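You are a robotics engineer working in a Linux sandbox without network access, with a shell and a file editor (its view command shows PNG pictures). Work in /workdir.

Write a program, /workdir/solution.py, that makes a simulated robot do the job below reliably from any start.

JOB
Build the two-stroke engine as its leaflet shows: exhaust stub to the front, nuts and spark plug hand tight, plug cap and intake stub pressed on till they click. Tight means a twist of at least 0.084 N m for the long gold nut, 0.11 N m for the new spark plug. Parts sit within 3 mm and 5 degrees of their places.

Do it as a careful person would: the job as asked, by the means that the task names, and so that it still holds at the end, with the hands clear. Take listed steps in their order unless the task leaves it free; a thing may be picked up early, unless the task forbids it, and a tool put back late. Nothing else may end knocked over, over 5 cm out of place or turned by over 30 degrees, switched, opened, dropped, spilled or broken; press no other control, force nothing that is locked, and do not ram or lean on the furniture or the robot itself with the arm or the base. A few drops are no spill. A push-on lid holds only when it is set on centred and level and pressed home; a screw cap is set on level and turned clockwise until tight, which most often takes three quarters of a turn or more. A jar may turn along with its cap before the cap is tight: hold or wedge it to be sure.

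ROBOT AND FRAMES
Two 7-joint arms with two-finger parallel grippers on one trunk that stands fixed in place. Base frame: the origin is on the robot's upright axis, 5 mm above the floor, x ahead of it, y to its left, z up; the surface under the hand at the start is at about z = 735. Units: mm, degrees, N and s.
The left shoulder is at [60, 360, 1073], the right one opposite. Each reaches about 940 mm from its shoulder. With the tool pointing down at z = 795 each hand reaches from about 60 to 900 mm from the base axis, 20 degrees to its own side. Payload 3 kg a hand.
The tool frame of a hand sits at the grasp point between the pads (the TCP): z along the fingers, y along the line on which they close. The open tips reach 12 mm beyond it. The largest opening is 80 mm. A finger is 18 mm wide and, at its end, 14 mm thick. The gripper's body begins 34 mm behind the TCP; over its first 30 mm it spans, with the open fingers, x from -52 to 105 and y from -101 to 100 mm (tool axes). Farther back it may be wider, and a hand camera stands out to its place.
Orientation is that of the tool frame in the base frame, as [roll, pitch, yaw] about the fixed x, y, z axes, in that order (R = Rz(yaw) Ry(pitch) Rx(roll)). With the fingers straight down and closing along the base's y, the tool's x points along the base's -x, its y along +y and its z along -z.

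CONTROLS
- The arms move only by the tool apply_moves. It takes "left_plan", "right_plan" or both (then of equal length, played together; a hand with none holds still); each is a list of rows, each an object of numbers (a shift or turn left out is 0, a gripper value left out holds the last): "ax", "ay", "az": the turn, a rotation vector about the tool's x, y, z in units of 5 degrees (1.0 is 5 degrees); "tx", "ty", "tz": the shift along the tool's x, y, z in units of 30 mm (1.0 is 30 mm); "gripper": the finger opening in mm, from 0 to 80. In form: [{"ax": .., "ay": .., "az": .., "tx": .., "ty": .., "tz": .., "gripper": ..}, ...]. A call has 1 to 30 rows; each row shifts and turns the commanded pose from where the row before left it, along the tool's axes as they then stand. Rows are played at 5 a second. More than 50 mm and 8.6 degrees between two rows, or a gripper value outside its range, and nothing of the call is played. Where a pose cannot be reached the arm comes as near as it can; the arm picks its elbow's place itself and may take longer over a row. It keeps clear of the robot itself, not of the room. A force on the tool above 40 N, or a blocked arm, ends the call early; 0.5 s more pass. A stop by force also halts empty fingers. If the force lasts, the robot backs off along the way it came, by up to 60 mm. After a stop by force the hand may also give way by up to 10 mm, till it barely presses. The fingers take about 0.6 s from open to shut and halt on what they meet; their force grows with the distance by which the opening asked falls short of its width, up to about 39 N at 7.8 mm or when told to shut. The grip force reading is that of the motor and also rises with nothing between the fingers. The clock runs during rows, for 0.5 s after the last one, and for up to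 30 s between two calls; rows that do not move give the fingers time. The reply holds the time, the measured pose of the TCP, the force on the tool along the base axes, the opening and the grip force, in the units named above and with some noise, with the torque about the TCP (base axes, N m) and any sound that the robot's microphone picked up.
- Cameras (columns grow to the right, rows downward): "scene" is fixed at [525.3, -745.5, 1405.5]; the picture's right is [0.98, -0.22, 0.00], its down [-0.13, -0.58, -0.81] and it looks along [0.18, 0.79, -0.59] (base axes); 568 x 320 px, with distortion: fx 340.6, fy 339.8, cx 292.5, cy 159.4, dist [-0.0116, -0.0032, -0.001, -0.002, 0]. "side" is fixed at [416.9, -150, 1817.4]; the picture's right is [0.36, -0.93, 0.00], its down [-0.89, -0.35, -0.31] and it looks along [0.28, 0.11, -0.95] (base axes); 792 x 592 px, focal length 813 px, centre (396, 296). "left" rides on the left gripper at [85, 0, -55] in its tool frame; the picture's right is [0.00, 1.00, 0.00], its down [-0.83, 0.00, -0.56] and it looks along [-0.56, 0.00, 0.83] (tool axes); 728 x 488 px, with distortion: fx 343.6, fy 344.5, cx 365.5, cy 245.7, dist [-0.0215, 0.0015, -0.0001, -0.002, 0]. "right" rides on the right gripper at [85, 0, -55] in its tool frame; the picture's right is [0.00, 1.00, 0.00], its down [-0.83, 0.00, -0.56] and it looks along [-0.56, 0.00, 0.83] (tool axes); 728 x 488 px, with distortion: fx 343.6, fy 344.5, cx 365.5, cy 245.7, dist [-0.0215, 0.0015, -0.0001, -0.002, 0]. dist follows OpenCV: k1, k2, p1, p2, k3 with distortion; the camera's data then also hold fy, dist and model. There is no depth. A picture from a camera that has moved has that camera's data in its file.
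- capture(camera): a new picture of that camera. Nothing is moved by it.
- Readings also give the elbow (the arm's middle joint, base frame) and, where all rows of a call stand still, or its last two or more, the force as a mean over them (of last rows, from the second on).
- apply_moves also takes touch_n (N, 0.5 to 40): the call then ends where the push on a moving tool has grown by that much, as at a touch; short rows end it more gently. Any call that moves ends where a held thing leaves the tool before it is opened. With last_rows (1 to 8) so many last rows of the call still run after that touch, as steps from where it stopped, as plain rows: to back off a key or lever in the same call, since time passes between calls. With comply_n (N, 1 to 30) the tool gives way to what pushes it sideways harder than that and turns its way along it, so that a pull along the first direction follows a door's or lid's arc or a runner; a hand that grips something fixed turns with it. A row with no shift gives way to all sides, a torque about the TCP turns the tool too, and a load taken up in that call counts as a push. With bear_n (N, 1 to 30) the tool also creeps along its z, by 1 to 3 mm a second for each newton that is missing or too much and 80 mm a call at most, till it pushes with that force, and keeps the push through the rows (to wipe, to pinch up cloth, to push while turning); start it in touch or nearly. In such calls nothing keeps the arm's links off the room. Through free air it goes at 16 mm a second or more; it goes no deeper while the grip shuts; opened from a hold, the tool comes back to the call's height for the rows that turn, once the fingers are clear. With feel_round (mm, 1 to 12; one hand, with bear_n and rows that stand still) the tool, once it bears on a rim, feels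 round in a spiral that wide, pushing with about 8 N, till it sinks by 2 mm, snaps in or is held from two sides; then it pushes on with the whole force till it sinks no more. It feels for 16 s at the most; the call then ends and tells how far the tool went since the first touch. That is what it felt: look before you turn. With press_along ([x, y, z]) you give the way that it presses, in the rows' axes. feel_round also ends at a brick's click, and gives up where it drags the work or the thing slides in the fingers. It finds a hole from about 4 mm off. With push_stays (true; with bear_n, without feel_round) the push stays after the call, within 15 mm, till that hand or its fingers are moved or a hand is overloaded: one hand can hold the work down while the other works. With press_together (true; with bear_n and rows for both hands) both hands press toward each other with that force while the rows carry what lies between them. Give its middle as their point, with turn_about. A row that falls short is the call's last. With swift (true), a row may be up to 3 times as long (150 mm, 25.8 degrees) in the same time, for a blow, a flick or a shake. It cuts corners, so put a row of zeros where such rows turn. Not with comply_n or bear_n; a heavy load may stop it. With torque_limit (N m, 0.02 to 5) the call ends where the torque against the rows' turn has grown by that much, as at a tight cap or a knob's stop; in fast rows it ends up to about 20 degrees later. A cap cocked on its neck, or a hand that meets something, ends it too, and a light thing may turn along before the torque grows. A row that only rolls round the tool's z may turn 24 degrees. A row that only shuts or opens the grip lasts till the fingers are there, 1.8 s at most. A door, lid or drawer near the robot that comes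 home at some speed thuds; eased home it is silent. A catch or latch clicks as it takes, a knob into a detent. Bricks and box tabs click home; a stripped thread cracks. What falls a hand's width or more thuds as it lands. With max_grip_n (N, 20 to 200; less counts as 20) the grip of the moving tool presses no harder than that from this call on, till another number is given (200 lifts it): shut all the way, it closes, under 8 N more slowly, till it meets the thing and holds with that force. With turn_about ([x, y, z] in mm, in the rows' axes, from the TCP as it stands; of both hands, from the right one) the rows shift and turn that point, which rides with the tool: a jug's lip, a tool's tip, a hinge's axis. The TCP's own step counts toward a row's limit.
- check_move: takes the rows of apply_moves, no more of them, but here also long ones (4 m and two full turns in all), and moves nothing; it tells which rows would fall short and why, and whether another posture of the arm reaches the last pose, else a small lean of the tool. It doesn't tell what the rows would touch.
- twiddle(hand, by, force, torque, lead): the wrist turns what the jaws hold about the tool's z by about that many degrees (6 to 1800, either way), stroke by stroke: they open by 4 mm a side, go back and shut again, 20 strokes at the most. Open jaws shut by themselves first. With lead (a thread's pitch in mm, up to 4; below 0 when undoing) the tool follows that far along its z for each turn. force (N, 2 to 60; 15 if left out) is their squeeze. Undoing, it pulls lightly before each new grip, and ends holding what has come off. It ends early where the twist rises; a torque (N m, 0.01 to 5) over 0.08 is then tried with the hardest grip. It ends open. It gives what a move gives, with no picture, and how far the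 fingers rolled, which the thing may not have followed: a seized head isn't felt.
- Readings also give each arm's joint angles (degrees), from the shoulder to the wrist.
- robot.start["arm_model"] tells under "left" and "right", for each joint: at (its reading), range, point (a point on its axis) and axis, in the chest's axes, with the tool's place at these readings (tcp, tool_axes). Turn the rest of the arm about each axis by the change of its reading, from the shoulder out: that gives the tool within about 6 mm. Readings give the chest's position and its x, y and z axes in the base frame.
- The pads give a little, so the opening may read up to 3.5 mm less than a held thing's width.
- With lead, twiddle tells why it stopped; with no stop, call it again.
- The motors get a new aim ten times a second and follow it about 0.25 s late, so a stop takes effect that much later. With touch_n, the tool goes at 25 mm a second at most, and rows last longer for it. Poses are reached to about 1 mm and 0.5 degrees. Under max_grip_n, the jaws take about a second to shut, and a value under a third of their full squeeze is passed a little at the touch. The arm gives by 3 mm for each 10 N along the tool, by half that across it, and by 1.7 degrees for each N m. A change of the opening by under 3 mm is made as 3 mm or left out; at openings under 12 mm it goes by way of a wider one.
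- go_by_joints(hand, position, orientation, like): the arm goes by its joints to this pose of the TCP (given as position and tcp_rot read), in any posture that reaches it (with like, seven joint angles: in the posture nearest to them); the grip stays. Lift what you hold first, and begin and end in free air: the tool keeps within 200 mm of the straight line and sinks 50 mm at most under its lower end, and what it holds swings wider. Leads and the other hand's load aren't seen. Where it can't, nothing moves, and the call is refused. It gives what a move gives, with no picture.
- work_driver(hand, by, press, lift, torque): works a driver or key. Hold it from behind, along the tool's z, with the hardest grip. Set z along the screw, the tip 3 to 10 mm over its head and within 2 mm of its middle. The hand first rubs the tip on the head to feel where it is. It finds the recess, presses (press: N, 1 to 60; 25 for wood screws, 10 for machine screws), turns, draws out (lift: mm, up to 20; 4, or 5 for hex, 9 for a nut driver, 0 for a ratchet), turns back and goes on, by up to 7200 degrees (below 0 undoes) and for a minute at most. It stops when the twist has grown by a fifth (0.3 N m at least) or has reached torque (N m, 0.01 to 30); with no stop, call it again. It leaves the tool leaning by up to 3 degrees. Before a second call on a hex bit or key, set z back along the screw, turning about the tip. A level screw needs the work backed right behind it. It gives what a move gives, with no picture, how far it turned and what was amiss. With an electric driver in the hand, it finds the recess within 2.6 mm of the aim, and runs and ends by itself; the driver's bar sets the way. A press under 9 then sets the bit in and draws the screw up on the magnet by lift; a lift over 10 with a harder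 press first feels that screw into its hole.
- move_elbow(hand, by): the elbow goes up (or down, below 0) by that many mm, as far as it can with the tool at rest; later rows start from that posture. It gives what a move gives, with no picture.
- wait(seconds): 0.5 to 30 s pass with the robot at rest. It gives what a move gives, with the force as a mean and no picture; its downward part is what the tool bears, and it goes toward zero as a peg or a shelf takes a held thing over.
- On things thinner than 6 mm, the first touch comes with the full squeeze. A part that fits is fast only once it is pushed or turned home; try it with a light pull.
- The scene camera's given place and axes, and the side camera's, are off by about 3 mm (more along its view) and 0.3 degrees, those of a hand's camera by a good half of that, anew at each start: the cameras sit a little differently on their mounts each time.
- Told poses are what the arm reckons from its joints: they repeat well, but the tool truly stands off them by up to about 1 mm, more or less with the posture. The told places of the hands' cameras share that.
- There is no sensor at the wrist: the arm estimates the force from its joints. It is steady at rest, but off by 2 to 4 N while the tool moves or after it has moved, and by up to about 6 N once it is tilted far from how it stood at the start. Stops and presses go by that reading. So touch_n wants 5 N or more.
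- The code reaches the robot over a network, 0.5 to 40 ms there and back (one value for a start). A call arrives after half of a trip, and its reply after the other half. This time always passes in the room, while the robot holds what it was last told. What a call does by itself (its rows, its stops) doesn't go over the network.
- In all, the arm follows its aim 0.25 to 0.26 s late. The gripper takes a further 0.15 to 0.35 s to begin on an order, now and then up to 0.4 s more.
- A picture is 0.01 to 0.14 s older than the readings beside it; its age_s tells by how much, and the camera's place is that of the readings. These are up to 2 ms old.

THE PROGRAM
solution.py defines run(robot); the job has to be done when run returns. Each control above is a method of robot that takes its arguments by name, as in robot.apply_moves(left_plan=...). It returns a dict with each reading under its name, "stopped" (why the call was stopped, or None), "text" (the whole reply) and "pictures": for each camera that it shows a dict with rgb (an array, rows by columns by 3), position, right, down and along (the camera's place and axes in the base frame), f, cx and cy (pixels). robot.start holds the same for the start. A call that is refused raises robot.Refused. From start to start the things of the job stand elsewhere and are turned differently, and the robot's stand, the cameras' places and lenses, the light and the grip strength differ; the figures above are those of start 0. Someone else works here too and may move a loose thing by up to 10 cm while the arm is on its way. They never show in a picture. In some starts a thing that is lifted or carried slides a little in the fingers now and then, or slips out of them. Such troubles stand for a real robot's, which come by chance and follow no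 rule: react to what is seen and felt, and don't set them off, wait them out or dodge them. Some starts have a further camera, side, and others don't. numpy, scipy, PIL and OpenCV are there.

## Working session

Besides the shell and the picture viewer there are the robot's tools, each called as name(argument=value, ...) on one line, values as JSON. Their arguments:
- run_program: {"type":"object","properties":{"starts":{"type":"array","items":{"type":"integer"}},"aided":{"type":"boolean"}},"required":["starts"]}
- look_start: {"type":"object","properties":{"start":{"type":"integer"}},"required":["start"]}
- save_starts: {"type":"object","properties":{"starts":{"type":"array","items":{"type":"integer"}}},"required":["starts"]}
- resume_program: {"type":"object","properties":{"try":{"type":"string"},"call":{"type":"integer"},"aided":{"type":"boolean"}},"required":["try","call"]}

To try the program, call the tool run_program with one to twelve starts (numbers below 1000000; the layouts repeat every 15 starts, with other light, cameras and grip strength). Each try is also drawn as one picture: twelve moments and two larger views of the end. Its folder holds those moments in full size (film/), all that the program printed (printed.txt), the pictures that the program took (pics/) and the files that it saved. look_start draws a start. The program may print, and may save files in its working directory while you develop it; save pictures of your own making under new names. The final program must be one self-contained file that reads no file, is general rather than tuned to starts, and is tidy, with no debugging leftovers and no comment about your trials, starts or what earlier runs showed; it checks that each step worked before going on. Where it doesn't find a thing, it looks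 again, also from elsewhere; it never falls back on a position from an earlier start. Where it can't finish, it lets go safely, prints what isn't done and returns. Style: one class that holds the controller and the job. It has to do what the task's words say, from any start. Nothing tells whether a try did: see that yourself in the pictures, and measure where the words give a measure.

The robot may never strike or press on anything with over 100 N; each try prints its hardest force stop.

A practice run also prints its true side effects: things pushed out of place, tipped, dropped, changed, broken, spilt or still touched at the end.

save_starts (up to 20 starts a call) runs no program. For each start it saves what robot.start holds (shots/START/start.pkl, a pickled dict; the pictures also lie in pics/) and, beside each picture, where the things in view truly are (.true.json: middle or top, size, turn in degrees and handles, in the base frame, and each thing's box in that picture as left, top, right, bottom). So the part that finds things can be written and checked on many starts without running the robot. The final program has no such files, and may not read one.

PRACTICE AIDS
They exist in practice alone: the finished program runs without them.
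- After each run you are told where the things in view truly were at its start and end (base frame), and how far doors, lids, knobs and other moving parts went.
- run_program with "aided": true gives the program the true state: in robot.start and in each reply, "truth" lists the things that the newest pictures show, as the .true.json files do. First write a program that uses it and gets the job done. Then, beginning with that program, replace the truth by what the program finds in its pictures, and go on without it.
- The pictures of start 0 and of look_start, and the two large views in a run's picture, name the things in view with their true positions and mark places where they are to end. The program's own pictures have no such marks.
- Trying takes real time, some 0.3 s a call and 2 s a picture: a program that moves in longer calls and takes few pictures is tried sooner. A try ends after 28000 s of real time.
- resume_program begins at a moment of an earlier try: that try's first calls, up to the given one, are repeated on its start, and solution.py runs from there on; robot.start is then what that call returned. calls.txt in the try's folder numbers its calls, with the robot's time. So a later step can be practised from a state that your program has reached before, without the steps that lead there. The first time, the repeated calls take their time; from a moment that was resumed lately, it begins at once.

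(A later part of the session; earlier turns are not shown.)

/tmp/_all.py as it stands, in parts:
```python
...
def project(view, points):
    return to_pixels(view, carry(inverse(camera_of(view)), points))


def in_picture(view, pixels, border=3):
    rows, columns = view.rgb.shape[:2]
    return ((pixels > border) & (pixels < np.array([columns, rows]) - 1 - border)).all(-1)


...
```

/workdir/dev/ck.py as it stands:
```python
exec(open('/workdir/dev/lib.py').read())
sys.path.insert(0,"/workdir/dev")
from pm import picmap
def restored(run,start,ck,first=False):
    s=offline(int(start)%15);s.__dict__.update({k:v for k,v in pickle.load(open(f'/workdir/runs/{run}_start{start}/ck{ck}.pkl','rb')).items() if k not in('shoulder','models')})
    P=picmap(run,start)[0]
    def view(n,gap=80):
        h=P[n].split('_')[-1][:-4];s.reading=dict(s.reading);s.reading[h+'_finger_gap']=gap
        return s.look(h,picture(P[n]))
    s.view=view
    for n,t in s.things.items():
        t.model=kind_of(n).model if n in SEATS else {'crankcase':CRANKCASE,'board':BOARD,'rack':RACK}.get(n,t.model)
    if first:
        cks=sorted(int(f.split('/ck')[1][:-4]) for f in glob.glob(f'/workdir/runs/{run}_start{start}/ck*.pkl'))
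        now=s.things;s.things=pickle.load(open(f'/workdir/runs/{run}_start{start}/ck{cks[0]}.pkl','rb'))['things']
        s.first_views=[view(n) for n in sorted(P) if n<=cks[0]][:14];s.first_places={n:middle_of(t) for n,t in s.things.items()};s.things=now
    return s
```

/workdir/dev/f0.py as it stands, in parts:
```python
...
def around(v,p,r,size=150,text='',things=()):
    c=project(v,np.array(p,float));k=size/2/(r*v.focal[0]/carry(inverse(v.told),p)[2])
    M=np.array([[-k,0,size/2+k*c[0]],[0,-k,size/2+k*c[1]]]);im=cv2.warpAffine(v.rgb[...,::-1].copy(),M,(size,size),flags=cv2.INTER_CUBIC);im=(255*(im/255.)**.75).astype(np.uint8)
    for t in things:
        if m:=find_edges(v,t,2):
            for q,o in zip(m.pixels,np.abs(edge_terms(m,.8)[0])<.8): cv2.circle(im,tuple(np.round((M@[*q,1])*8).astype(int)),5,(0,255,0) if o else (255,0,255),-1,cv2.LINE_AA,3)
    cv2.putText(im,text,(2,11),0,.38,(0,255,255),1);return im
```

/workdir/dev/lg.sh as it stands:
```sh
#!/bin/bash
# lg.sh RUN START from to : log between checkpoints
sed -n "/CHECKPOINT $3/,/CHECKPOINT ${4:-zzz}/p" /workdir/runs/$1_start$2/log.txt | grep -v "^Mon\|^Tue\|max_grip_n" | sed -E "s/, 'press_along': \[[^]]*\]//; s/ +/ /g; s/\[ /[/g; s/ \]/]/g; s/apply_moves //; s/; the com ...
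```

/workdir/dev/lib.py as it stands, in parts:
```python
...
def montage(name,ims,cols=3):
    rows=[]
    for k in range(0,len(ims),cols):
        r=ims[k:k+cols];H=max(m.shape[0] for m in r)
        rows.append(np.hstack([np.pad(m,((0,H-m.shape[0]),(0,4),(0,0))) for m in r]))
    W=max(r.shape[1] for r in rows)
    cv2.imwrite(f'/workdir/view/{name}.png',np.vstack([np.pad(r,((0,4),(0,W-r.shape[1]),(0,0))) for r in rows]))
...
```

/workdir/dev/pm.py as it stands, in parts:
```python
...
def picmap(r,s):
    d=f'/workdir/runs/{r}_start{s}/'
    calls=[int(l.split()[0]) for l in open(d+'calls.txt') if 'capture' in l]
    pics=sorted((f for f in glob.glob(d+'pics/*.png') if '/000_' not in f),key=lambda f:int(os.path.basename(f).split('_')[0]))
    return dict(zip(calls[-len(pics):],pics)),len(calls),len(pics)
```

run_program(starts=[200,201,202,203,204,205,206,207,208,209])

```text
start 200: the program ran to its end; ended at 1914 s after 847 calls; force stops 0; side effects: none; picture: runs/034_start200/film.png
truly, at the start (base frame, mm): green base gasket middle [630.0, 527.0, 752.0], turned -91.0 degrees; copper head gasket middle [740.0, 526.0, 752.0], turned -91.0 degrees; finned cylinder barrel middle [730.0, 396.0, 766.0], turned 89.0 degrees; small finned head middle [499.0, 226.0, 748.0], turned 70.0 degrees; hollow dowel middle [819.0, 152.0, 743.0], turned -17.0 degrees; hollow dowel middle [796.0, 194.0, 743.0], turned -142.0 degrees; thick black washer middle [637.0, -36.0, 760.0], turned -87.0 degrees; thick black washer middle [640.0, -86.0, 760.0], turned -87.0 degrees; thick black washer middle [643.0, -136.0, 760.0], turned -87.0 degrees; thick black washer middle [646.0, -186.0, 760.0], turned -87.0 degrees; reed valve middle [526.0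, 97.0, 752.0], turned 128.0 degrees; long gold nut middle [585.0, -39.0, 758.0], turned -87.0 degrees; long gold nut middle [588.0, -89.0, 758.0], turned -87.0 degrees; long gold nut middle [591.0, -139.0, 758.0], turned -87.0 degrees; long gold nut middle [594.0, -189.0, 758.0], turned -87.0 degrees; new spark plug middle [703.0, -133.0, 775.0], turned -87.0 degrees
truly, at the end (base frame, mm): finned cylinder barrel middle [649.0, 188.0, 860.0], turned -86.0 degrees; small finned head middle [659.0, 189.0, 905.0], turned 94.0 degrees; hollow dowel middle [629.0, 214.0, 830.0], turned -93.0 degrees; hollow dowel middle [688.0, 162.0, 830.0], turned 174.0 degrees; thick black washer middle [685.0, 217.0, 920.0], turned -72.0 degrees; thick black washer middle [633.0, 159.0, 920.0], turned -72.0 degrees; thick black washer middle [688.0, 162.0, 920.0], turned -71.0 degrees; reed valve middle [664.0, 105.0, 798.0], turned 93.0 degrees; long gold nut middle [685.0, 218.0, 930.0], turned -67.0 degrees; long gold nut middle [632.0, 158.0, 930.0], turned -67.0 degrees; long gold nut middle [688.0, 162.0, 930.0], turned -75.0 degrees; long gold nut middle [629.0, 214.0, 930.0], turned -72.0 degrees; new spark plug middle [659.0, 189.0, 939.0], turned -76.0 degrees; red plug cap middle [659.0, 189.0, 964.0], turned -60.0 degrees; black intake stub middle [664.0, 105.0, 827.0], turned -56.0 degrees; tyre gauge middle [469.0, -485.0, 743.0], turned -166.0 degrees
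The washer: it slipped out of the fingers.
The reed valve: it slipped out of the fingers.
fitted 18

start 201: the program ran to its end; ended at 1984 s after 851 calls; force stops 0; side effects: none; picture: runs/034_start201/film.png
truly, at the start (base frame, mm): green base gasket middle [598.0, 447.0, 762.0], turned -81.0 degrees; copper head gasket middle [707.0, 464.0, 762.0], turned -81.0 degrees; finned cylinder barrel middle [753.0, 184.0, 776.0], turned 115.0 degrees; small finned head middle [614.0, 320.0, 758.0], turned -66.0 degrees; hollow dowel middle [636.0, -287.0, 753.0], turned 61.0 degrees; hollow dowel middle [524.0, 100.0, 753.0], turned 124.0 degrees; thick black washer middle [590.0, -43.0, 770.0], turned -85.0 degrees; thick black washer middle [594.0, -93.0, 770.0], turned -85.0 degrees; thick black washer middle [598.0, -143.0, 770.0], turned -85.0 degrees; thick black washer middle [602.0, -193.0, 770.0], turned -85.0 degrees; reed valve middle [821.0, -122.0, 762.0], turned -126.0 degrees; long gold nut middle [538.0, -47.0, 768.0], turned -85.0 degrees; long gold nut middle [542.0, -97.0, 768.0], turned -85.0 degrees; long gold nut middle [546.0, -147.0, 768.0], turned -85.0 degrees; long gold nut middle [551.0, -197.0, 768.0], turned -85.0 degrees; new spark plug middle [658.0, -138.0, 784.0], turned -85.0 degrees
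truly, at the end (base frame, mm): green base gasket middle [628.0, 148.0, 838.0], turned -80.0 degrees; copper head gasket middle [628.0, 147.0, 901.0], turned -80.0 degrees; finned cylinder barrel middle [619.0, 146.0, 870.0], turned -80.0 degrees; small finned head middle [627.0, 147.0, 915.0], turned -81.0 degrees; hollow dowel middle [596.0, 170.0, 840.0], turned 119.0 degrees; hollow dowel middle [661.0, 124.0, 840.0], turned 102.0 degrees; thick black washer middle [651.0, 180.0, 930.0], turned -50.0 degrees; thick black washer middle [606.0, 115.0, 930.0], turned -50.0 degrees; thick black washer middle [661.0, 124.0, 930.0], turned -81.0 degrees; thick black washer middle [595.0, 170.0, 930.0], turned -54.0 degrees; reed valve middle [643.0, 65.0, 808.0], turned -80.0 degrees; long gold nut middle [651.0, 179.0, 940.0], turned -61.0 degrees; long gold nut middle [605.0, 115.0, 940.0], turned -77.0 degrees; long gold nut middle [660.0, 124.0, 940.0], turned -85.0 degrees; long gold nut middle [596.0, 170.0, 940.0], turned -81.0 degrees; new spark plug middle [627.0, 147.0, 948.0], turned -38.0 degrees
The green base gasket: it slipped out of the fingers.
The cylinder barrel: it slipped out of the fingers.
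The plug cap: it was no longer at its place.
fitted 18

start 202: the program ran to its end; ended at 1701 s after 730 calls; force stops 0; side effects: none; picture: runs/034_start202/film.png
truly, at the start (base frame, mm): green base gasket middle [566.0, 525.0, 763.0], turned -76.0 degrees; copper head gasket middle [673.0, 552.0, 763.0], turned -76.0 degrees; finned cylinder barrel middle [359.0, 296.0, 778.0], turned 155.0 degrees; small finned head middle [687.0, 384.0, 760.0], turned 69.0 degrees; hollow dowel middle [784.0, 168.0, 754.0], turned -154.0 degrees; hollow dowel middle [812.0, 97.0, 754.0], turned 101.0 degrees; thick black washer middle [628.0, 17.0, 771.0], turned -93.0 degrees; thick black washer middle [625.0, -33.0, 771.0], turned -93.0 degrees; thick black washer middle [623.0, -83.0, 771.0], turned -93.0 degrees; thick black washer middle [620.0, -133.0, 771.0], turned -93.0 degrees; reed valve middle [750.0, 275.0, 763.0], turned 17.0 degrees; long gold nut middle [576.0, 20.0, 770.0], turned -93.0 degrees; long gold nut middle [573.0, -30.0, 770.0], turned -93.0 degrees; long gold nut middle [571.0, -80.0, 770.0], turned -93.0 degrees; long gold nut middle [568.0, -130.0, 770.0], turned -93.0 degrees; new spark plug middle [682.0, -86.0, 786.0], turned -93.0 degrees
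truly, at the end (base frame, mm): green base gasket middle [619.0, 208.0, 839.0], turned -77.0 degrees; copper head gasket middle [619.0, 208.0, 903.0], turned -78.0 degrees; finned cylinder barrel middle [610.0, 206.0, 871.0], turned -77.0 degrees; small finned head middle [620.0, 209.0, 916.0], turned 102.0 degrees; hollow dowel middle [586.0, 229.0, 841.0], turned 147.0 degrees; hollow dowel middle [653.0, 187.0, 841.0], turned 84.0 degrees; thick black washer middle [640.0, 242.0, 931.0], turned -62.0 degrees; thick black washer middle [598.0, 175.0, 931.0], turned -78.0 degrees; thick black washer middle [653.0, 187.0, 931.0], turned -78.0 degrees; thick black washer middle [585.0, 229.0, 931.0], turned -41.0 degrees; reed valve middle [638.0, 129.0, 809.0], turned -77.0 degrees; long gold nut middle [640.0, 242.0, 941.0], turned -58.0 degrees; long gold nut middle [598.0, 175.0, 941.0], turned -76.0 degrees; long gold nut middle [653.0, 187.0, 941.0], turned -99.0 degrees; long gold nut middle [586.0, 229.0, 941.0], turned -65.0 degrees; new spark plug middle [620.0, 209.0, 950.0], turned -67.0 degrees
fitted 18

start 203: the program ran to its end; ended at 1746 s after 729 calls; force stops 0; side effects: none; picture: runs/034_start203/film.png
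truly, at the start (base frame, mm): green base gasket middle [520.0, 569.0, 756.0], turned -69.0 degrees; copper head gasket middle [623.0, 609.0, 756.0], turned -69.0 degrees; finned cylinder barrel middle [482.0, 413.0, 771.0], turned -5.0 degrees; small finned head middle [635.0, 455.0, 753.0], turned -86.0 degrees; hollow dowel middle [829.0, 211.0, 747.0], turned -89.0 degrees; hollow dowel middle [504.0, 241.0, 747.0], turned 112.0 degrees; thick black washer middle [680.0, 78.0, 764.0], turned -73.0 degrees; thick black washer middle [694.0, 30.0, 764.0], turned -73.0 degrees; thick black washer middle [709.0, -18.0, 764.0], turned -73.0 degrees; thick black washer middle [724.0, -66.0, 764.0], turned -73.0 degrees; reed valve middle [538.0, -4.0, 756.0], turned -79.0 degrees; long gold nut middle [630.0, 63.0, 763.0], turned -73.0 degrees; long gold nut middle [645.0, 15.0, 763.0], turned -73.0 degrees; long gold nut middle [659.0, -33.0, 763.0], turned -73.0 degrees; long gold nut middle [674.0, -81.0, 763.0], turned -73.0 degrees; new spark plug middle [766.0, 0.0, 779.0], turned -73.0 degrees
truly, at the end (base frame, mm): green base gasket middle [643.0, 267.0, 832.0], turned -77.0 degrees; copper head gasket middle [643.0, 267.0, 896.0], turned -77.0 degrees; finned cylinder barrel middle [633.0, 265.0, 864.0], turned -77.0 degrees; small finned head middle [643.0, 267.0, 909.0], turned -77.0 degrees; hollow dowel middle [610.0, 288.0, 835.0], turned -104.0 degrees; hollow dowel middle [677.0, 246.0, 834.0], turned 108.0 degrees; thick black washer middle [663.0, 301.0, 924.0], turned -40.0 degrees; thick black washer middle [622.0, 234.0, 924.0], turned -47.0 degrees; thick black washer middle [677.0, 246.0, 924.0], turned -60.0 degrees; thick black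 washer middle [610.0, 288.0, 924.0], turned -79.0 degrees; reed valve middle [662.0, 187.0, 802.0], turned -76.0 degrees; long gold nut middle [664.0, 301.0, 934.0], turned -58.0 degrees; long gold nut middle [622.0, 234.0, 934.0], turned -59.0 degrees; long gold nut middle [677.0, 246.0, 934.0], turned -67.0 degrees; long gold nut middle [609.0, 288.0, 934.0], turned -65.0 degrees; new spark plug middle [643.0, 267.0, 943.0], turned -40.0 degrees
The copper head gasket: it slipped out of the fingers.
The washer: it slipped out of the fingers.
fitted 18

start 204: the program ran to its end; ended at 1888 s after 761 calls; force stops 0; side effects: none; picture: runs/034_start204/film.png
truly, at the start (base frame, mm): green base gasket middle [598.0, 283.0, 752.0], turned -71.0 degrees; copper head gasket middle [702.0, 318.0, 752.0], turned -71.0 degrees; finned cylinder barrel middle [784.0, 69.0, 766.0], turned -136.0 degrees; small finned head middle [521.0, 125.0, 748.0], turned 34.0 degrees; hollow dowel middle [534.0, -112.0, 742.0], turned 146.0 degrees; hollow dowel middle [541.0, -141.0, 742.0], turned 152.0 degrees; thick black washer middle [672.0, -192.0, 759.0], turned -81.0 degrees; thick black washer middle [680.0, -241.0, 759.0], turned -81.0 degrees; thick black washer middle [688.0, -290.0, 759.0], turned -81.0 degrees; thick black washer middle [697.0, -339.0, 759.0], turned -81.0 degrees; reed valve middle [556.0, -57.0, 751.0], turned 71.0 degrees; long gold nut middle [621.0, -200.0, 758.0], turned -80.0 degrees; long gold nut middle [629.0, -249.0, 758.0], turned -81.0 degrees; long gold nut middle [637.0, -299.0, 758.0], turned -81.0 degrees; long gold nut middle [645.0, -348.0, 758.0], turned -81.0 degrees; new spark plug middle [747.0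, -280.0, 774.0], turned -81.0 degrees
truly, at the end (base frame, mm): green base gasket middle [670.0, -3.0, 828.0], turned -89.0 degrees; copper head gasket middle [669.0, -2.0, 891.0], turned -88.0 degrees; finned cylinder barrel middle [660.0, -2.0, 859.0], turned -89.0 degrees; small finned head middle [670.0, -1.0, 905.0], turned 92.0 degrees; hollow dowel middle [641.0, 25.0, 830.0], turned 161.0 degrees; hollow dowel middle [699.0, -29.0, 830.0], turned 163.0 degrees; thick black washer middle [696.0, 27.0, 919.0], turned -64.0 degrees; thick black washer middle [642.0, -32.0, 919.0], turned -67.0 degrees; thick black washer middle [698.0, -29.0, 919.0], turned -56.0 degrees; thick black washer middle [640.0, 25.0, 919.0], turned -67.0 degrees; reed valve middle [673.0, -84.0, 797.0], turned -88.0 degrees; long gold nut middle [697.0, 27.0, 930.0], turned -51.0 degrees; long gold nut middle [642.0, -31.0, 930.0], turned -52.0 degrees; long gold nut middle [698.0, -29.0, 930.0], turned -106.0 degrees; long gold nut middle [641.0, 25.0, 930.0], turned -56.0 degrees; new spark plug middle [670.0, -1.0, 938.0], turned -33.0 degrees
fitted 18

start 205: the program ran to its end; ended at 2042 s after 834 calls; force stops 0; side effects: none; picture: runs/034_start205/film.png
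truly, at the start (base frame, mm): green base gasket middle [580.0, 348.0, 757.0], turned -82.0 degrees; copper head gasket middle [689.0, 363.0, 757.0], turned -82.0 degrees; finned cylinder barrel middle [553.0, 180.0, 772.0], turned -44.0 degrees; small finned head middle [715.0, 216.0, 754.0], turned 122.0 degrees; hollow dowel middle [788.0, 66.0, 748.0], turned 26.0 degrees; hollow dowel middle [851.0, 38.0, 748.0], turned -85.0 degrees; thick black washer middle [770.0, -179.0, 765.0], turned -83.0 degrees; thick black washer middle [776.0, -229.0, 765.0], turned -83.0 degrees; thick black washer middle [782.0, -278.0, 765.0], turned -83.0 degrees; thick black washer middle [789.0, -328.0, 765.0], turned -83.0 degrees; reed valve middle [868.0, -22.0, 757.0], turned -165.0 degrees; long gold nut middle [718.0, -186.0, 764.0], turned -83.0 degrees; long gold nut middle [725.0, -235.0, 764.0], turned -83.0 degrees; long gold nut middle [731.0, -285.0, 764.0], turned -83.0 degrees; long gold nut middle [737.0, -334.0, 764.0], turned -83.0 degrees; new spark plug middle [842.0, -271.0, 780.0], turned -83.0 degrees
truly, at the end (base frame, mm): green base gasket middle [704.0, 35.0, 833.0], turned -78.0 degrees; copper head gasket middle [704.0, 35.0, 897.0], turned -78.0 degrees; finned cylinder barrel middle [696.0, 33.0, 865.0], turned -78.0 degrees; small finned head middle [704.0, 34.0, 911.0], turned 102.0 degrees; hollow dowel middle [738.0, 13.0, 835.0], turned -162.0 degrees; hollow dowel middle [671.0, 56.0, 835.0], turned 95.0 degrees; thick black washer middle [726.0, 68.0, 925.0], turned -63.0 degrees; thick black washer middle [683.0, 2.0, 925.0], turned -72.0 degrees; thick black washer middle [737.0, 13.0, 925.0], turned -63.0 degrees; thick black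 washer middle [671.0, 56.0, 925.0], turned -48.0 degrees; reed valve middle [722.0, -46.0, 803.0], turned 103.0 degrees; long gold nut middle [726.0, 68.0, 936.0], turned -118.0 degrees; long gold nut middle [683.0, 1.0, 936.0], turned -57.0 degrees; long gold nut middle [737.0, 13.0, 936.0], turned -83.0 degrees; long gold nut middle [671.0, 56.0, 936.0], turned -62.0 degrees; new spark plug middle [704.0, 34.0, 944.0], turned -37.0 degrees
The reed valve: it was no longer at its place.
fitted 18

start 206: the program ran to its end; ended at 1984 s after 756 calls; force stops 0; side effects: none; picture: runs/034_start206/film.png
truly, at the start (base frame, mm): green base gasket middle [737.0, 140.0, 762.0], turned -102.0 degrees; copper head gasket middle [845.0, 117.0, 762.0], turned -102.0 degrees; finned cylinder barrel middle [509.0, -202.0, 776.0], turned -42.0 degrees; small finned head middle [796.0, -7.0, 758.0], turned 93.0 degrees; hollow dowel middle [827.0, -193.0, 753.0], turned -73.0 degrees; hollow dowel middle [712.0, -135.0, 761.0], turned 88.0 degrees; thick black washer middle [558.0, -369.0, 770.0], turned -100.0 degrees; thick black washer middle [550.0, -419.0, 770.0], turned -100.0 degrees; thick black washer middle [541.0, -468.0, 770.0], turned -100.0 degrees; thick black washer middle [532.0, -517.0, 770.0], turned -100.0 degrees; reed valve middle [772.0, -463.0, 762.0], turned -90.0 degrees; long gold nut middle [507.0, -360.0, 768.0], turned -100.0 degrees; long gold nut middle [499.0, -410.0, 768.0], turned -100.0 degrees; long gold nut middle [490.0, -459.0, 768.0], turned -100.0 degrees; long gold nut middle [481.0, -508.0, 768.0], turned -100.0 degrees; new spark plug middle [600.0, -478.0, 785.0], turned -100.0 degrees
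truly, at the end (base frame, mm): green base gasket middle [680.0, -178.0, 838.0], turned -104.0 degrees; copper head gasket middle [680.0, -177.0, 902.0], turned -104.0 degrees; finned cylinder barrel middle [671.0, -176.0, 870.0], turned -104.0 degrees; small finned head middle [680.0, -176.0, 915.0], turned 76.0 degrees; hollow dowel middle [660.0, -144.0, 840.0], turned 1.0 degrees; thick black washer middle [714.0, -157.0, 930.0], turned -81.0 degrees; thick black washer middle [647.0, -197.0, 930.0], turned -86.0 degrees; thick black washer middle [701.0, -211.0, 930.0], turned -97.0 degrees; thick black washer middle [661.0, -143.0, 930.0], turned -60.0 degrees; reed valve middle [840.0, -177.0, 756.0], turned 40.0 degrees; long gold nut middle [714.0, -157.0, 940.0], turned -53.0 degrees; long gold nut middle [647.0, -198.0, 940.0], turned -70.0 degrees; long gold nut middle [701.0, -211.0, 940.0], turned -92.0 degrees; long gold nut middle [660.0, -144.0, 940.0], turned -74.0 degrees; new spark plug middle [680.0, -176.0, 949.0], turned -49.0 degrees; red plug cap middle [680.0, -176.0, 974.0], turned -64.0 degrees
The dowel: it slipped out of the fingers.
The cylinder barrel: it was no longer at its place.
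The reed valve: it slipped out of the fingers.
The reed valve: no hand can get at it.
The reed valve: no hand can get at it.
The reed valve: no hand can get at it.
The reed valve: no hand can get at it.
The reed valve: no hand can get at it.
The reed valve: no hand can get at it.
The reed valve: no hand can get at it.
The reed valve: no hand can get at it.
FAILED Setback('no hand can get at it')
fitted 16

start 207: the program ran to its end; ended at 947 s after 446 calls; force stops 0; side effects: none; picture: runs/034_start207/film.png
truly, at the start (base frame, mm): green base gasket middle [699.0, 389.0, 750.0], turned -95.0 degrees; copper head gasket middle [809.0, 379.0, 750.0], turned -95.0 degrees; finned cylinder barrel middle [464.0, 47.0, 764.0], turned 3.0 degrees; small finned head middle [729.0, 246.0, 746.0], turned -49.0 degrees; hollow dowel middle [815.0, -37.0, 740.0], turned 30.0 degrees; hollow dowel middle [801.0, -75.0, 740.0], turned 149.0 degrees; thick black washer middle [567.0, -128.0, 757.0], turned -87.0 degrees; thick black washer middle [569.0, -177.0, 757.0], turned -87.0 degrees; thick black washer middle [572.0, -227.0, 757.0], turned -87.0 degrees; thick black washer middle [575.0, -277.0, 757.0], turned -87.0 degrees; reed valve middle [776.0, 106.0, 749.0], turned -169.0 degrees; long gold nut middle [515.0, -130.0, 756.0], turned -87.0 degrees; long gold nut middle [517.0, -180.0, 756.0], turned -87.0 degrees; long gold nut middle [520.0, -230.0, 756.0], turned -87.0 degrees; long gold nut middle [523.0, -280.0, 756.0], turned -87.0 degrees; new spark plug middle [632.0, -224.0, 772.0], turned -87.0 degrees
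truly, at the end (base frame, mm): green base gasket middle [653.0, 60.0, 857.0], turned -91.0 degrees; copper head gasket middle [809.0, 379.0, 750.0], turned -95.0 degrees; finned cylinder barrel middle [540.0, 60.0, 778.0], turned 110.0 degrees; small finned head middle [729.0, 246.0, 746.0], turned -49.0 degrees; hollow dowel middle [626.0, 89.0, 827.0], turned -25.0 degrees; hollow dowel middle [681.0, 32.0, 827.0], turned -160.0 degrees; thick black washer middle [567.0, -128.0, 757.0], turned -87.0 degrees; thick black washer middle [569.0, -177.0, 757.0], turned -87.0 degrees; thick black washer middle [572.0, -227.0, 757.0], turned -87.0 degrees; thick black washer middle [575.0, -277.0, 757.0], turned -87.0 degrees; reed valve middle [520.0, 227.0, 749.0], turned 81.0 degrees; long gold nut middle [515.0, -130.0, 756.0], turned -87.0 degrees; long gold nut middle [517.0, -180.0, 756.0], turned -87.0 degrees; long gold nut middle [520.0, -230.0, 756.0], turned -87.0 degrees; long gold nut middle [523.0, -280.0, 756.0], turned -87.0 degrees; new spark plug middle [632.0, -224.0, 772.0], turned -87.0 degrees
The dowel: it was no longer at its place.
The cylinder barrel: it slipped out of the fingers.
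The cylinder barrel: it could not be found.
The cylinder barrel: it could not be found.
FAILED RuntimeError('search failed twice')
fitted 3

start 208: the program ran to its end; ended at 1740 s after 693 calls; force stops 0; side effects: none; picture: runs/034_start208/film.png
truly, at the start (base frame, mm): green base gasket middle [811.0, 339.0, 757.0], turned -107.0 degrees; copper head gasket middle [916.0, 306.0, 757.0], turned -107.0 degrees; finned cylinder barrel middle [513.0, 217.0, 771.0], turned -71.0 degrees; small finned head middle [701.0, 199.0, 753.0], turned 124.0 degrees; hollow dowel middle [490.0, -173.0, 748.0], turned 31.0 degrees; hollow dowel middle [750.0, -409.0, 748.0], turned 25.0 degrees; thick black washer middle [636.0, -174.0, 765.0], turned -100.0 degrees; thick black washer middle [627.0, -223.0, 765.0], turned -100.0 degrees; thick black washer middle [618.0, -272.0, 765.0], turned -100.0 degrees; thick black washer middle [609.0, -322.0, 765.0], turned -100.0 degrees; reed valve middle [840.0, -346.0, 757.0], turned 108.0 degrees; long gold nut middle [585.0, -164.0, 763.0], turned -100.0 degrees; long gold nut middle [576.0, -214.0, 763.0], turned -100.0 degrees; long gold nut middle [567.0, -263.0, 763.0], turned -100.0 degrees; long gold nut middle [558.0, -312.0, 763.0], turned -100.0 degrees; new spark plug middle [677.0, -283.0, 779.0], turned -100.0 degrees
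truly, at the end (base frame, mm): green base gasket middle [662.0, 27.0, 833.0], turned -100.0 degrees; copper head gasket middle [662.0, 28.0, 896.0], turned -101.0 degrees; finned cylinder barrel middle [653.0, 29.0, 865.0], turned -101.0 degrees; small finned head middle [662.0, 26.0, 910.0], turned 80.0 degrees; hollow dowel middle [640.0, 60.0, 836.0], turned 14.0 degrees; thick black washer middle [694.0, 50.0, 925.0], turned -105.0 degrees; thick black washer middle [630.0, 5.0, 925.0], turned -66.0 degrees; thick black washer middle [685.0, -6.0, 925.0], turned -86.0 degrees; thick black washer middle [639.0, 59.0, 925.0], turned -61.0 degrees; reed valve middle [648.0, -53.0, 803.0], turned -101.0 degrees; long gold nut middle [694.0, 50.0, 935.0], turned -80.0 degrees; long gold nut middle [629.0, 4.0, 935.0], turned -111.0 degrees; long gold nut middle [684.0, -6.0, 935.0], turned -134.0 degrees; long gold nut middle [639.0, 60.0, 935.0], turned -56.0 degrees; new spark plug middle [662.0, 26.0, 943.0], turned -61.0 degrees; red plug cap middle [662.0, 26.0, 969.0], turned -60.0 degrees
fitted 18

start 209: the program ran to its end; ended at 1860 s after 770 calls; force stops 0; side effects: none; picture: runs/034_start209/film.png
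truly, at the start (base frame, mm): green base gasket middle [579.0, 506.0, 760.0], turned -81.0 degrees; copper head gasket middle [688.0, 524.0, 760.0], turned -81.0 degrees; finned cylinder barrel middle [397.0, 303.0, 774.0], turned 134.0 degrees; small finned head middle [669.0, 387.0, 756.0], turned -167.0 degrees; hollow dowel middle [533.0, -100.0, 751.0], turned -158.0 degrees; hollow dowel middle [568.0, 37.0, 748.0], turned 113.0 degrees; thick black washer middle [657.0, -30.0, 768.0], turned -90.0 degrees; thick black washer middle [657.0, -80.0, 768.0], turned -90.0 degrees; thick black washer middle [657.0, -130.0, 768.0], turned -90.0 degrees; thick black washer middle [657.0, -180.0, 768.0], turned -90.0 degrees; reed valve middle [501.0, 121.0, 760.0], turned 81.0 degrees; long gold nut middle [605.0, -30.0, 766.0], turned -90.0 degrees; long gold nut middle [605.0, -80.0, 766.0], turned -90.0 degrees; long gold nut middle [605.0, -130.0, 766.0], turned -90.0 degrees; long gold nut middle [605.0, -180.0, 766.0], turned -90.0 degrees; new spark plug middle [717.0, -130.0, 783.0], turned -90.0 degrees
truly, at the end (base frame, mm): green base gasket middle [616.0, 170.0, 836.0], turned -79.0 degrees; copper head gasket middle [616.0, 169.0, 900.0], turned -79.0 degrees; finned cylinder barrel middle [607.0, 168.0, 868.0], turned -79.0 degrees; small finned head middle [615.0, 170.0, 913.0], turned -79.0 degrees; hollow dowel middle [649.0, 148.0, 838.0], turned -133.0 degrees; hollow dowel middle [583.0, 192.0, 839.0], turned -128.0 degrees; thick black washer middle [638.0, 202.0, 928.0], turned -65.0 degrees; thick black washer middle [593.0, 138.0, 928.0], turned -51.0 degrees; thick black washer middle [648.0, 147.0, 928.0], turned -64.0 degrees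; thick black washer middle [583.0, 193.0, 928.0], turned -62.0 degrees; reed valve middle [632.0, 89.0, 806.0], turned 101.0 degrees; long gold nut middle [638.0, 203.0, 938.0], turned -62.0 degrees; long gold nut middle [593.0, 137.0, 938.0], turned -80.0 degrees; long gold nut middle [648.0, 148.0, 938.0], turned -86.0 degrees; long gold nut middle [583.0, 192.0, 938.0], turned -68.0 degrees; new spark plug middle [615.0, 170.0, 947.0], turned -75.0 degrees
The plug cap: it slipped out of the fingers.
fitted 18
```

```bash
cd /workdir && export OMP_NUM_THREADS=1; cat dev/slips.py | head -30; python3 dev/slips.py 031 032 034 | cut -c1-200; W=190 dev/lg.sh 034 207 green | head -40
```

```text
import re,glob,sys,collections
C=collections.Counter();S=collections.Counter();per=[]
for r in sys.argv[1:]:
  for d in sorted(glob.glob(f'/workdir/runs/{r}_start*')):
    cur=None;n=0
    for l in open(d+'/log.txt'):
        if l.startswith('PLAN'): cur=l.split()[1]
        if l.startswith(' at '): C[cur]+=1
        if 'slipped out' in l and l.startswith('PRINT'): S[cur]+=1;n+=1
    per.append(n)
print({k:(S[k],C[k]) for k in C},sum(S.values()),sum(C.values()),per)
{'reed': (6, 66), 'dowel': (4, 149), 'green': (3, 35), 'barrel': (5, 38), 'copper': (3, 32), 'head': (0, 30), 'washer': (3, 123), 'nut': (3, 123), 'plug': (3, 35), 'cap': (1, 35), 'stub': (0, 28)} 31 
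CHECKPOINT green call 199 clock 321.7
PLAN green left c0 det0 tilt 0 grip 0 w64 yaw 175 turn 38 span 563 open 76 0s
 #202 joints right [-8. -35. -14. 135. -8. 78. -3.] [0. 0. 0. -0. -0. 0. 0.]
 #203 joints right [-25. -33. 0. 136. 0. 78. -10.] [1. 0. -0. -0. -0. -0. 0.]
 at [698.87 388.69 748.43] yaw -94.69 tilt 0.02 score 0.91 n 957 
 hold #216 [0.22 0.17 -8.57] r[-0.18 0.12 -90.06] 0.87/290 firm 63.0
 hold #221 [0.22 0.17 -8.57] r[-0.2 0.1 -90.06] 0.88/290 firm 63.0
 hold #224 [0.22 0.16 -8.57] r[-0.2 0.1 -90.07] 0.89/289 firm 63.0
 line_up ([-0.35 0.27 91.03] r[0. -0. 0.06], drop 69.8)
 lower True 101.0 [0.09 0.69 69.89] r[-0.09 -0.16 0.]
 ring #230 True [4.08 4.57 4.27] [3.2 3.76 3.33] 
CHECKPOINT barrel call 230 clock 363.7
PLAN barrel right c0 det0 tilt 0 grip 0 w26.5 yaw -87 turn 4 span 521 open 38 0s
 #233 joints left [-10. -34. -12. 136. -7. 78. -4.] [-0. 0. 0. -0. 0. 0. -0.]
 #234 joints left [-25. -33. -0. 136. 0. 77. -10.] [1. -0. -0. -0. -0. 0. 0.]
 #237 joints right [31. 27. 13. 115. -9. 39. -43.] [-1. 0. 1. 0. -0. 0. 0.]
 #238 joints right [44. 26. -0. 115. 0. 39. -49.] [1. -0. -1. 0. 1. -0. -0.]
 at [462.96 56.27 732.99] yaw 2.84 tilt 0.12 score 0.79 n 1655 
 hold #248 [0.06 31.76 -62.22] r[-0.02 -0.05 -89.98] 0.76/524 firm 25.9
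 #250 right {} p[496.0, 58.0, 910.9] F[-0.5, 0.5, -0.9] gap 0.0/20.6 heard: thud | row 1: the held thing left the tool
 LOSE #251 barrel [495.9 58.1 910.7] []
PRINT The cylinder barrel: it slipped out of the fingers.
CHECKPOINT search call 251 clock 395.6
 #262 joints right [3. -37. -22. 136. -13. 79. 3.] [-1. 0. 1. 0. 1. -0. -1.]
 #263 joints right [-11. -34. -11. 136. -6. 78. -4.] [-0. -0. 0. 0. -0. -0. -0.]
 #264 joints right [-25. -34. -0. 136. 0. 78. -10.] [1. -0. -1. 0. -0. -0. 0.]
 #272 joints left [4. 20. 17. 111. -11. 53. -33.] [0. 0. -0. -0. 0. 0. -0.]
 #273 joints left [20. 19. -0. 111. -4. 53. -38.] [-0. 0. 0. -0. 0. 0. -0.]
 spot #279 barrel False
 #313 joints right [-5. 27. 36. 105. -3. 45. -57.] [1. -0. -1. -0. 1. -0. -0.]
 #314 joints right [10. 24. 18. 105. 8. 45. -64.] [-0. -0. 1. 0. -0. -0. 0.]
 #315 joints right [27. 23. 0. 104. 18. 46. -70.] [-0. -0. 0. 0. -0. -0. 0.]
 #327 right {} p[236.3, 306.2, 887.4] F[0.0, -0.2, -0.6] gap 79.6/0.1 right hand out of reach, approached as far as the arm can: row 21 (row 21: the arm would meet the other arm; short by 30
 #329 right {} p[232.9, 310.2, 887.1] F[-1.6, -0.7, -1.2] gap 79.6/0.1 right hand out of reach, approached as far as the arm can: row 3 (row 3: the arm would meet the other arm; short by 2.0
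 #332 joints right [-58. 75. 62. 72. -79. 48. 33.] [1. -2. -4. 0. 4. -2. -1.]
 #333 joints right [-52. 66. 49. 73. -64. 40. 30.] [-1. 2. 3. -0. -3. 1. 0.]
 #334 joints right [-45. 60. 35. 74. -48. 34. 25.] [-1. 1. 1. -0. -1. 0. -0.]
 #335 joints right [-36. 56. 22. 76. -32. 29. 18.] [-1. 0. 1. -0. -0. 0. -0.]
 #336 joints right [-28. 53. 10. 77. -16. 26. 9.] [1. -0. -1. -0. 2. -0. -1.]
 #337 joints right [-20. 53. 0. 77. -0. 25. 1.] [0. 0. -0. -0. 1. 0. -1.]
```

View /workdir/runs/034_start207/film.png

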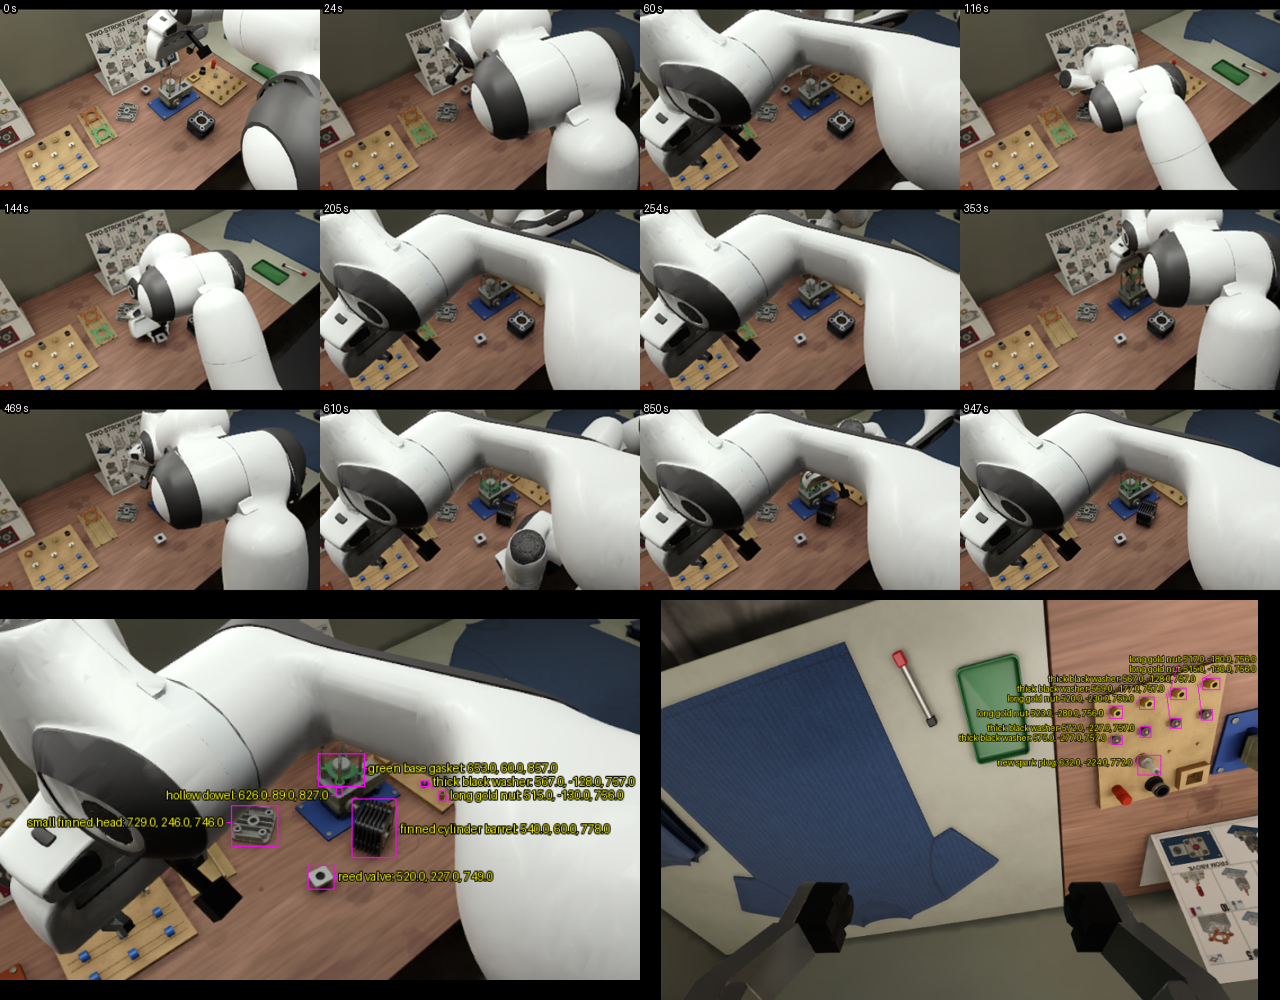

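```bash
cd /workdir && export OMP_NUM_THREADS=1; W=190 dev/lg.sh 034 206 reed | grep -v " joints " | head -14; grep -h "left the tool" runs/03[124]_start*/log.txt | sed 's/apply_moves//; s/; the commanded.*//; s/F\[[^]]*\]//; s/stopped in //; s/: the held thing left the tool//' | cut -c1-110 | head -40; python3 - <<'E'
import cv2
im=cv2.imread('/workdir/runs/034_start206/film.png');cv2.imwrite('/workdir/view/a.png',im[600:])
E
```

```text
CHECKPOINT reed call 714 clock 1862.0
PLAN reed right c2 det0 tilt 24 grip 24 w36 yaw -90 turn 75 span 659 open 48 0s
 at [771.85 -463. 745.36] yaw 90.13 tilt 0.07 score 0.87 n 583 
 hold #727 [-13.05 0.09 -33.85] r[0.01 23.8 0.09] 0.75/164 firm 35.4
 #729 right {} p[669.0, -276.2, 888.6] F[0.6, 1.2, -1.7] gap 15.7/0.1 row 15: the held thing left the tool
 LOSE #730 reed [669. -276.2 888.6] []
PRINT The reed valve: it slipped out of the fingers.
 guide #731 h 3.9 [81.74 -0.26 49.88] r[0.27 -3.48 -0.49] 0.27/174
 guide #737 h 4.9 [81.74 0.43 50.94] r[-0.38 -0.16 0.23] 0.28/379
 LOSE #737 reed [660.54 -257.49 791.24] []
CHECKPOINT search call 737 clock 1891.1
 spot #752 reed [831.02 -166.4 748.18] yaw 39.34 tilt 56.51 score 0.93 n 490
 TRUE []
PLAN reed None 27s
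  #315  left {} p[671.2, 42.6, 946.5]  gap 53.5/0.1 row 3 (left hand)
  #176  right {} p[550.1, -110.7, 856.4]  gap 0.0/31.1 heard: thud | row 11 (right hand)
  #465  right {} p[539.1, -231.5, 871.6]  gap 0.0/26.4 heard: thud | row 9 (right hand)
  #654  right {} p[566.4, -302.8, 856.9]  gap 0.0/26.3 row 11 (right hand)
  #655  right {} p[492.6, 32.8, 953.0]  gap 0.0/32.5 heard: thud | row 19 (right hand)
  #359  left {} p[502.5, 24.4, 966.3]  gap 0.0/24.2 heard: thud | row 25 (left hand)
  #487  left {} p[471.3, 19.7, 847.4]  gap 0.0/21.3 row 10 (left hand)
  #637  right {} p[631.8, -91.3, 838.0]  gap 0.0/21.1 row 6 (right hand)
  #776  right {} p[564.4, 76.3, 885.9]  gap 0.0/23.8 heard: thud | row 10 (right hand)
  #254  left {} p[515.8, 154.5, 887.9]  gap 53.9/0.1 heard: thud | row 19 (left hand)
  #113  right {} p[467.4, -160.1, 961.7]  gap 0.0/27.6 heard: thud | row 29 (right hand)
  #561  left {} p[522.0, -278.4, 833.7]  gap 0.0/34.1 row 2 (left hand)
  #154  left {} p[454.8, 157.8, 871.1]  gap 54.2/0.0 row 19 (left hand)
  #126  left {} p[797.2, 194.3, 792.0]  gap 0.0/20.6 row 5 (left hand)
  #195  left {} p[630.2, 526.8, 839.5]  gap 34.8/0.1 row 2 (left hand)
  #595  left {} p[701.7, -133.1, 829.7]  gap 0.0/20.9 row 5 (left hand)
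  #717  right {} p[508.0, 151.6, 892.1]  gap 0.0/19.0 row 6 (right hand)
  #70  right {} p[868.2, -26.2, 810.3]  gap 0.0/0.1 row 5 (right hand)
  #352  left {} p[671.5, 28.9, 1013.9]  gap 0.0/28.5 row 3 (left hand)
  #385  left {} p[670.4, 27.8, 1017.2]  gap 0.0/28.0 row 3 (left hand)
  #367  left {} p[474.4, -109.1, 839.1]  gap 0.0/21.2 row 11 (left hand)
  #696  right {} p[480.9, 55.3, 801.7]  gap 0.0/21.7 row 5 (right hand)
  #164  left {} p[597.7, 446.2, 840.4]  gap 55.1/0.0 row 2 (left hand)
  #224  left {} p[758.2, 150.4, 913.1]  gap 0.0/17.7 row 4 (left hand)
  #215  left {} p[573.7, 517.0, 834.1]  gap 47.4/0.0 row 7 (left hand)
  #310  left {} p[620.4, 102.8, 911.1]  gap 0.0/26.1 heard: thud | row 6 (left hand)
  #176  right {} p[575.7, -29.8, 780.2]  gap 0.0/21.9 row 7 (right hand)
  #729  right {} p[669.0, -276.2, 888.6]  gap 15.7/0.1 row 15 (right hand)
  #250  right {} p[496.0, 58.0, 910.9]  gap 0.0/20.6 heard: thud | row 1 (right hand)
  #657  right {} p[772.2, -177.1, 825.1]  gap 0.0/29.9 row 5 (right hand)
```

View /workdir/view/a.png

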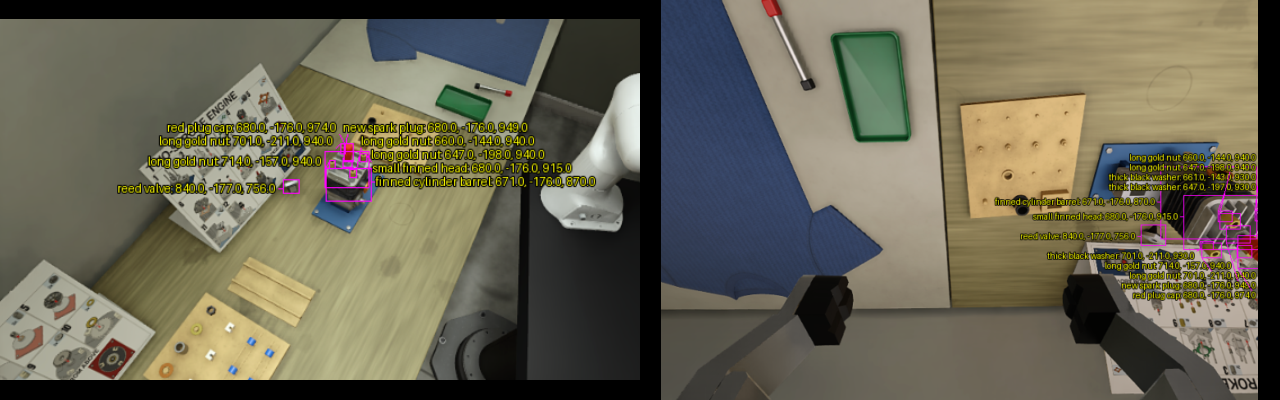

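```bash
cd /workdir && export OMP_NUM_THREADS=1; grep -H "FALLEN \(barrel\|head\)" runs/*/log.txt | sed 's/from.*true//; s/found.*//; s/runs.//; s/.log.txt//'; cat > dev/x3.py <<'E'
exec(open('/workdir/dev/f0.py').read())
s=restored('034',207,251);P=sorted(picmap('034',207)[0]);T=np.array([540,60,778.])
V=[s.view(c) for c in P if 251<c<330];V=[(c,v) for c,v in zip([c for c in P if 251<c<330],V) if in_picture(v,project(v,T),60)]
V.sort(key=lambda e:norm(e[1].told[:3,3]-T))
montage('a',[around(v,T,80,300,str(c)) for c,v in V[:8]],4)
E
python3 dev/x3.py
```

```text
029_start1:FALLEN head  [([756.0, 171.0, 743.0], 33.0, 180)] 
029_start13:FALLEN head  [([688.0, 122.0, 768.0], -167.0, 170)] 
029_start2:FALLEN head  [([472.0, 483.0, 761.0], -175.0, 8)] 
029_start3:FALLEN head  [([764.0, 159.0, 760.0], -80.0, 0)] 
029_start5:FALLEN head  [([648.0, 494.0, 20.0], -154.0, 0)] 
029_start7:FALLEN head  [([208.0, 176.0, 753.0], 1.0, 84)] 
029_start9:FALLEN head  [([340.0, 219.0, 762.0], -8.0, 180)] 
030_start0:FALLEN barrel  [([546.0, -3.0, 767.0], -85.0, 1)] 
030_start1:FALLEN barrel  [([802.0, -56.0, 761.0], -16.0, 0)] 
030_start11:FALLEN head  [([800.0, -8.0, 759.0], 92.0, 0)] 
030_start13:FALLEN head  [([702.0, 200.0, 761.0], 120.0, 0)] 
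030_start14:FALLEN head  [([657.0, 385.0, 756.0], -141.0, 1)] 
030_start3:FALLEN head  [([765.0, 162.0, 760.0], -89.0, 0)] 
030_start3:FALLEN head  [([555.0, 32.0, 780.0], -135.0, 30)] 
030_start4:FALLEN head  [([734.0, 192.0, 748.0], -140.0, 0)] 
030_start5:FALLEN barrel  [([536.0, 318.0, 778.0], -21.0, 0)] 
030_start6:FALLEN barrel  [([832.0, 243.0, 794.0], 10.0, 90)] 
030_start7:FALLEN head  [([686.0, 382.0, 746.0], 80.0, 0)] 
030_start7:FALLEN head  [([447.0, 333.0, 754.0], 122.0, 9)] 
030_start7:FALLEN head  [([451.0, 335.0, 746.0], 60.0, 0)] 
030_start8:FALLEN barrel  [([482.0, 413.0, 779.0], -5.0, 0)] 
030_start9:FALLEN barrel  [([687.0, 35.0, 913.0], -105.0, 26)] 
033_start0:FALLEN barrel  [([516.0, -53.0, 766.0], -62.0, 0)] 
033_start1:FALLEN head  [([747.0, 176.0, 743.0], -92.0, 0)] 
033_start14:FALLEN head  [([586.0, 193.0, 912.0], -75.0, 0)] 
033_start3:FALLEN head  [([566.0, -14.0, 974.0], 122.0, 0)] 
033_start4:FALLEN head  [([754.0, 219.0, 748.0], -147.0, 0)] 
033_start5:FALLEN barrel  [([523.0, 339.0, 778.0], 24.0, 0)] 
033_start5:FALLEN barrel  [([610.0, 369.0, 778.0], 21.0, 0)] 
033_start6:FALLEN barrel  [([832.0, 178.0, 790.0], 105.0, 90)] 
033_start7:FALLEN barrel  [([407.0, 79.0, 764.0], 36.0, 180)] 
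```

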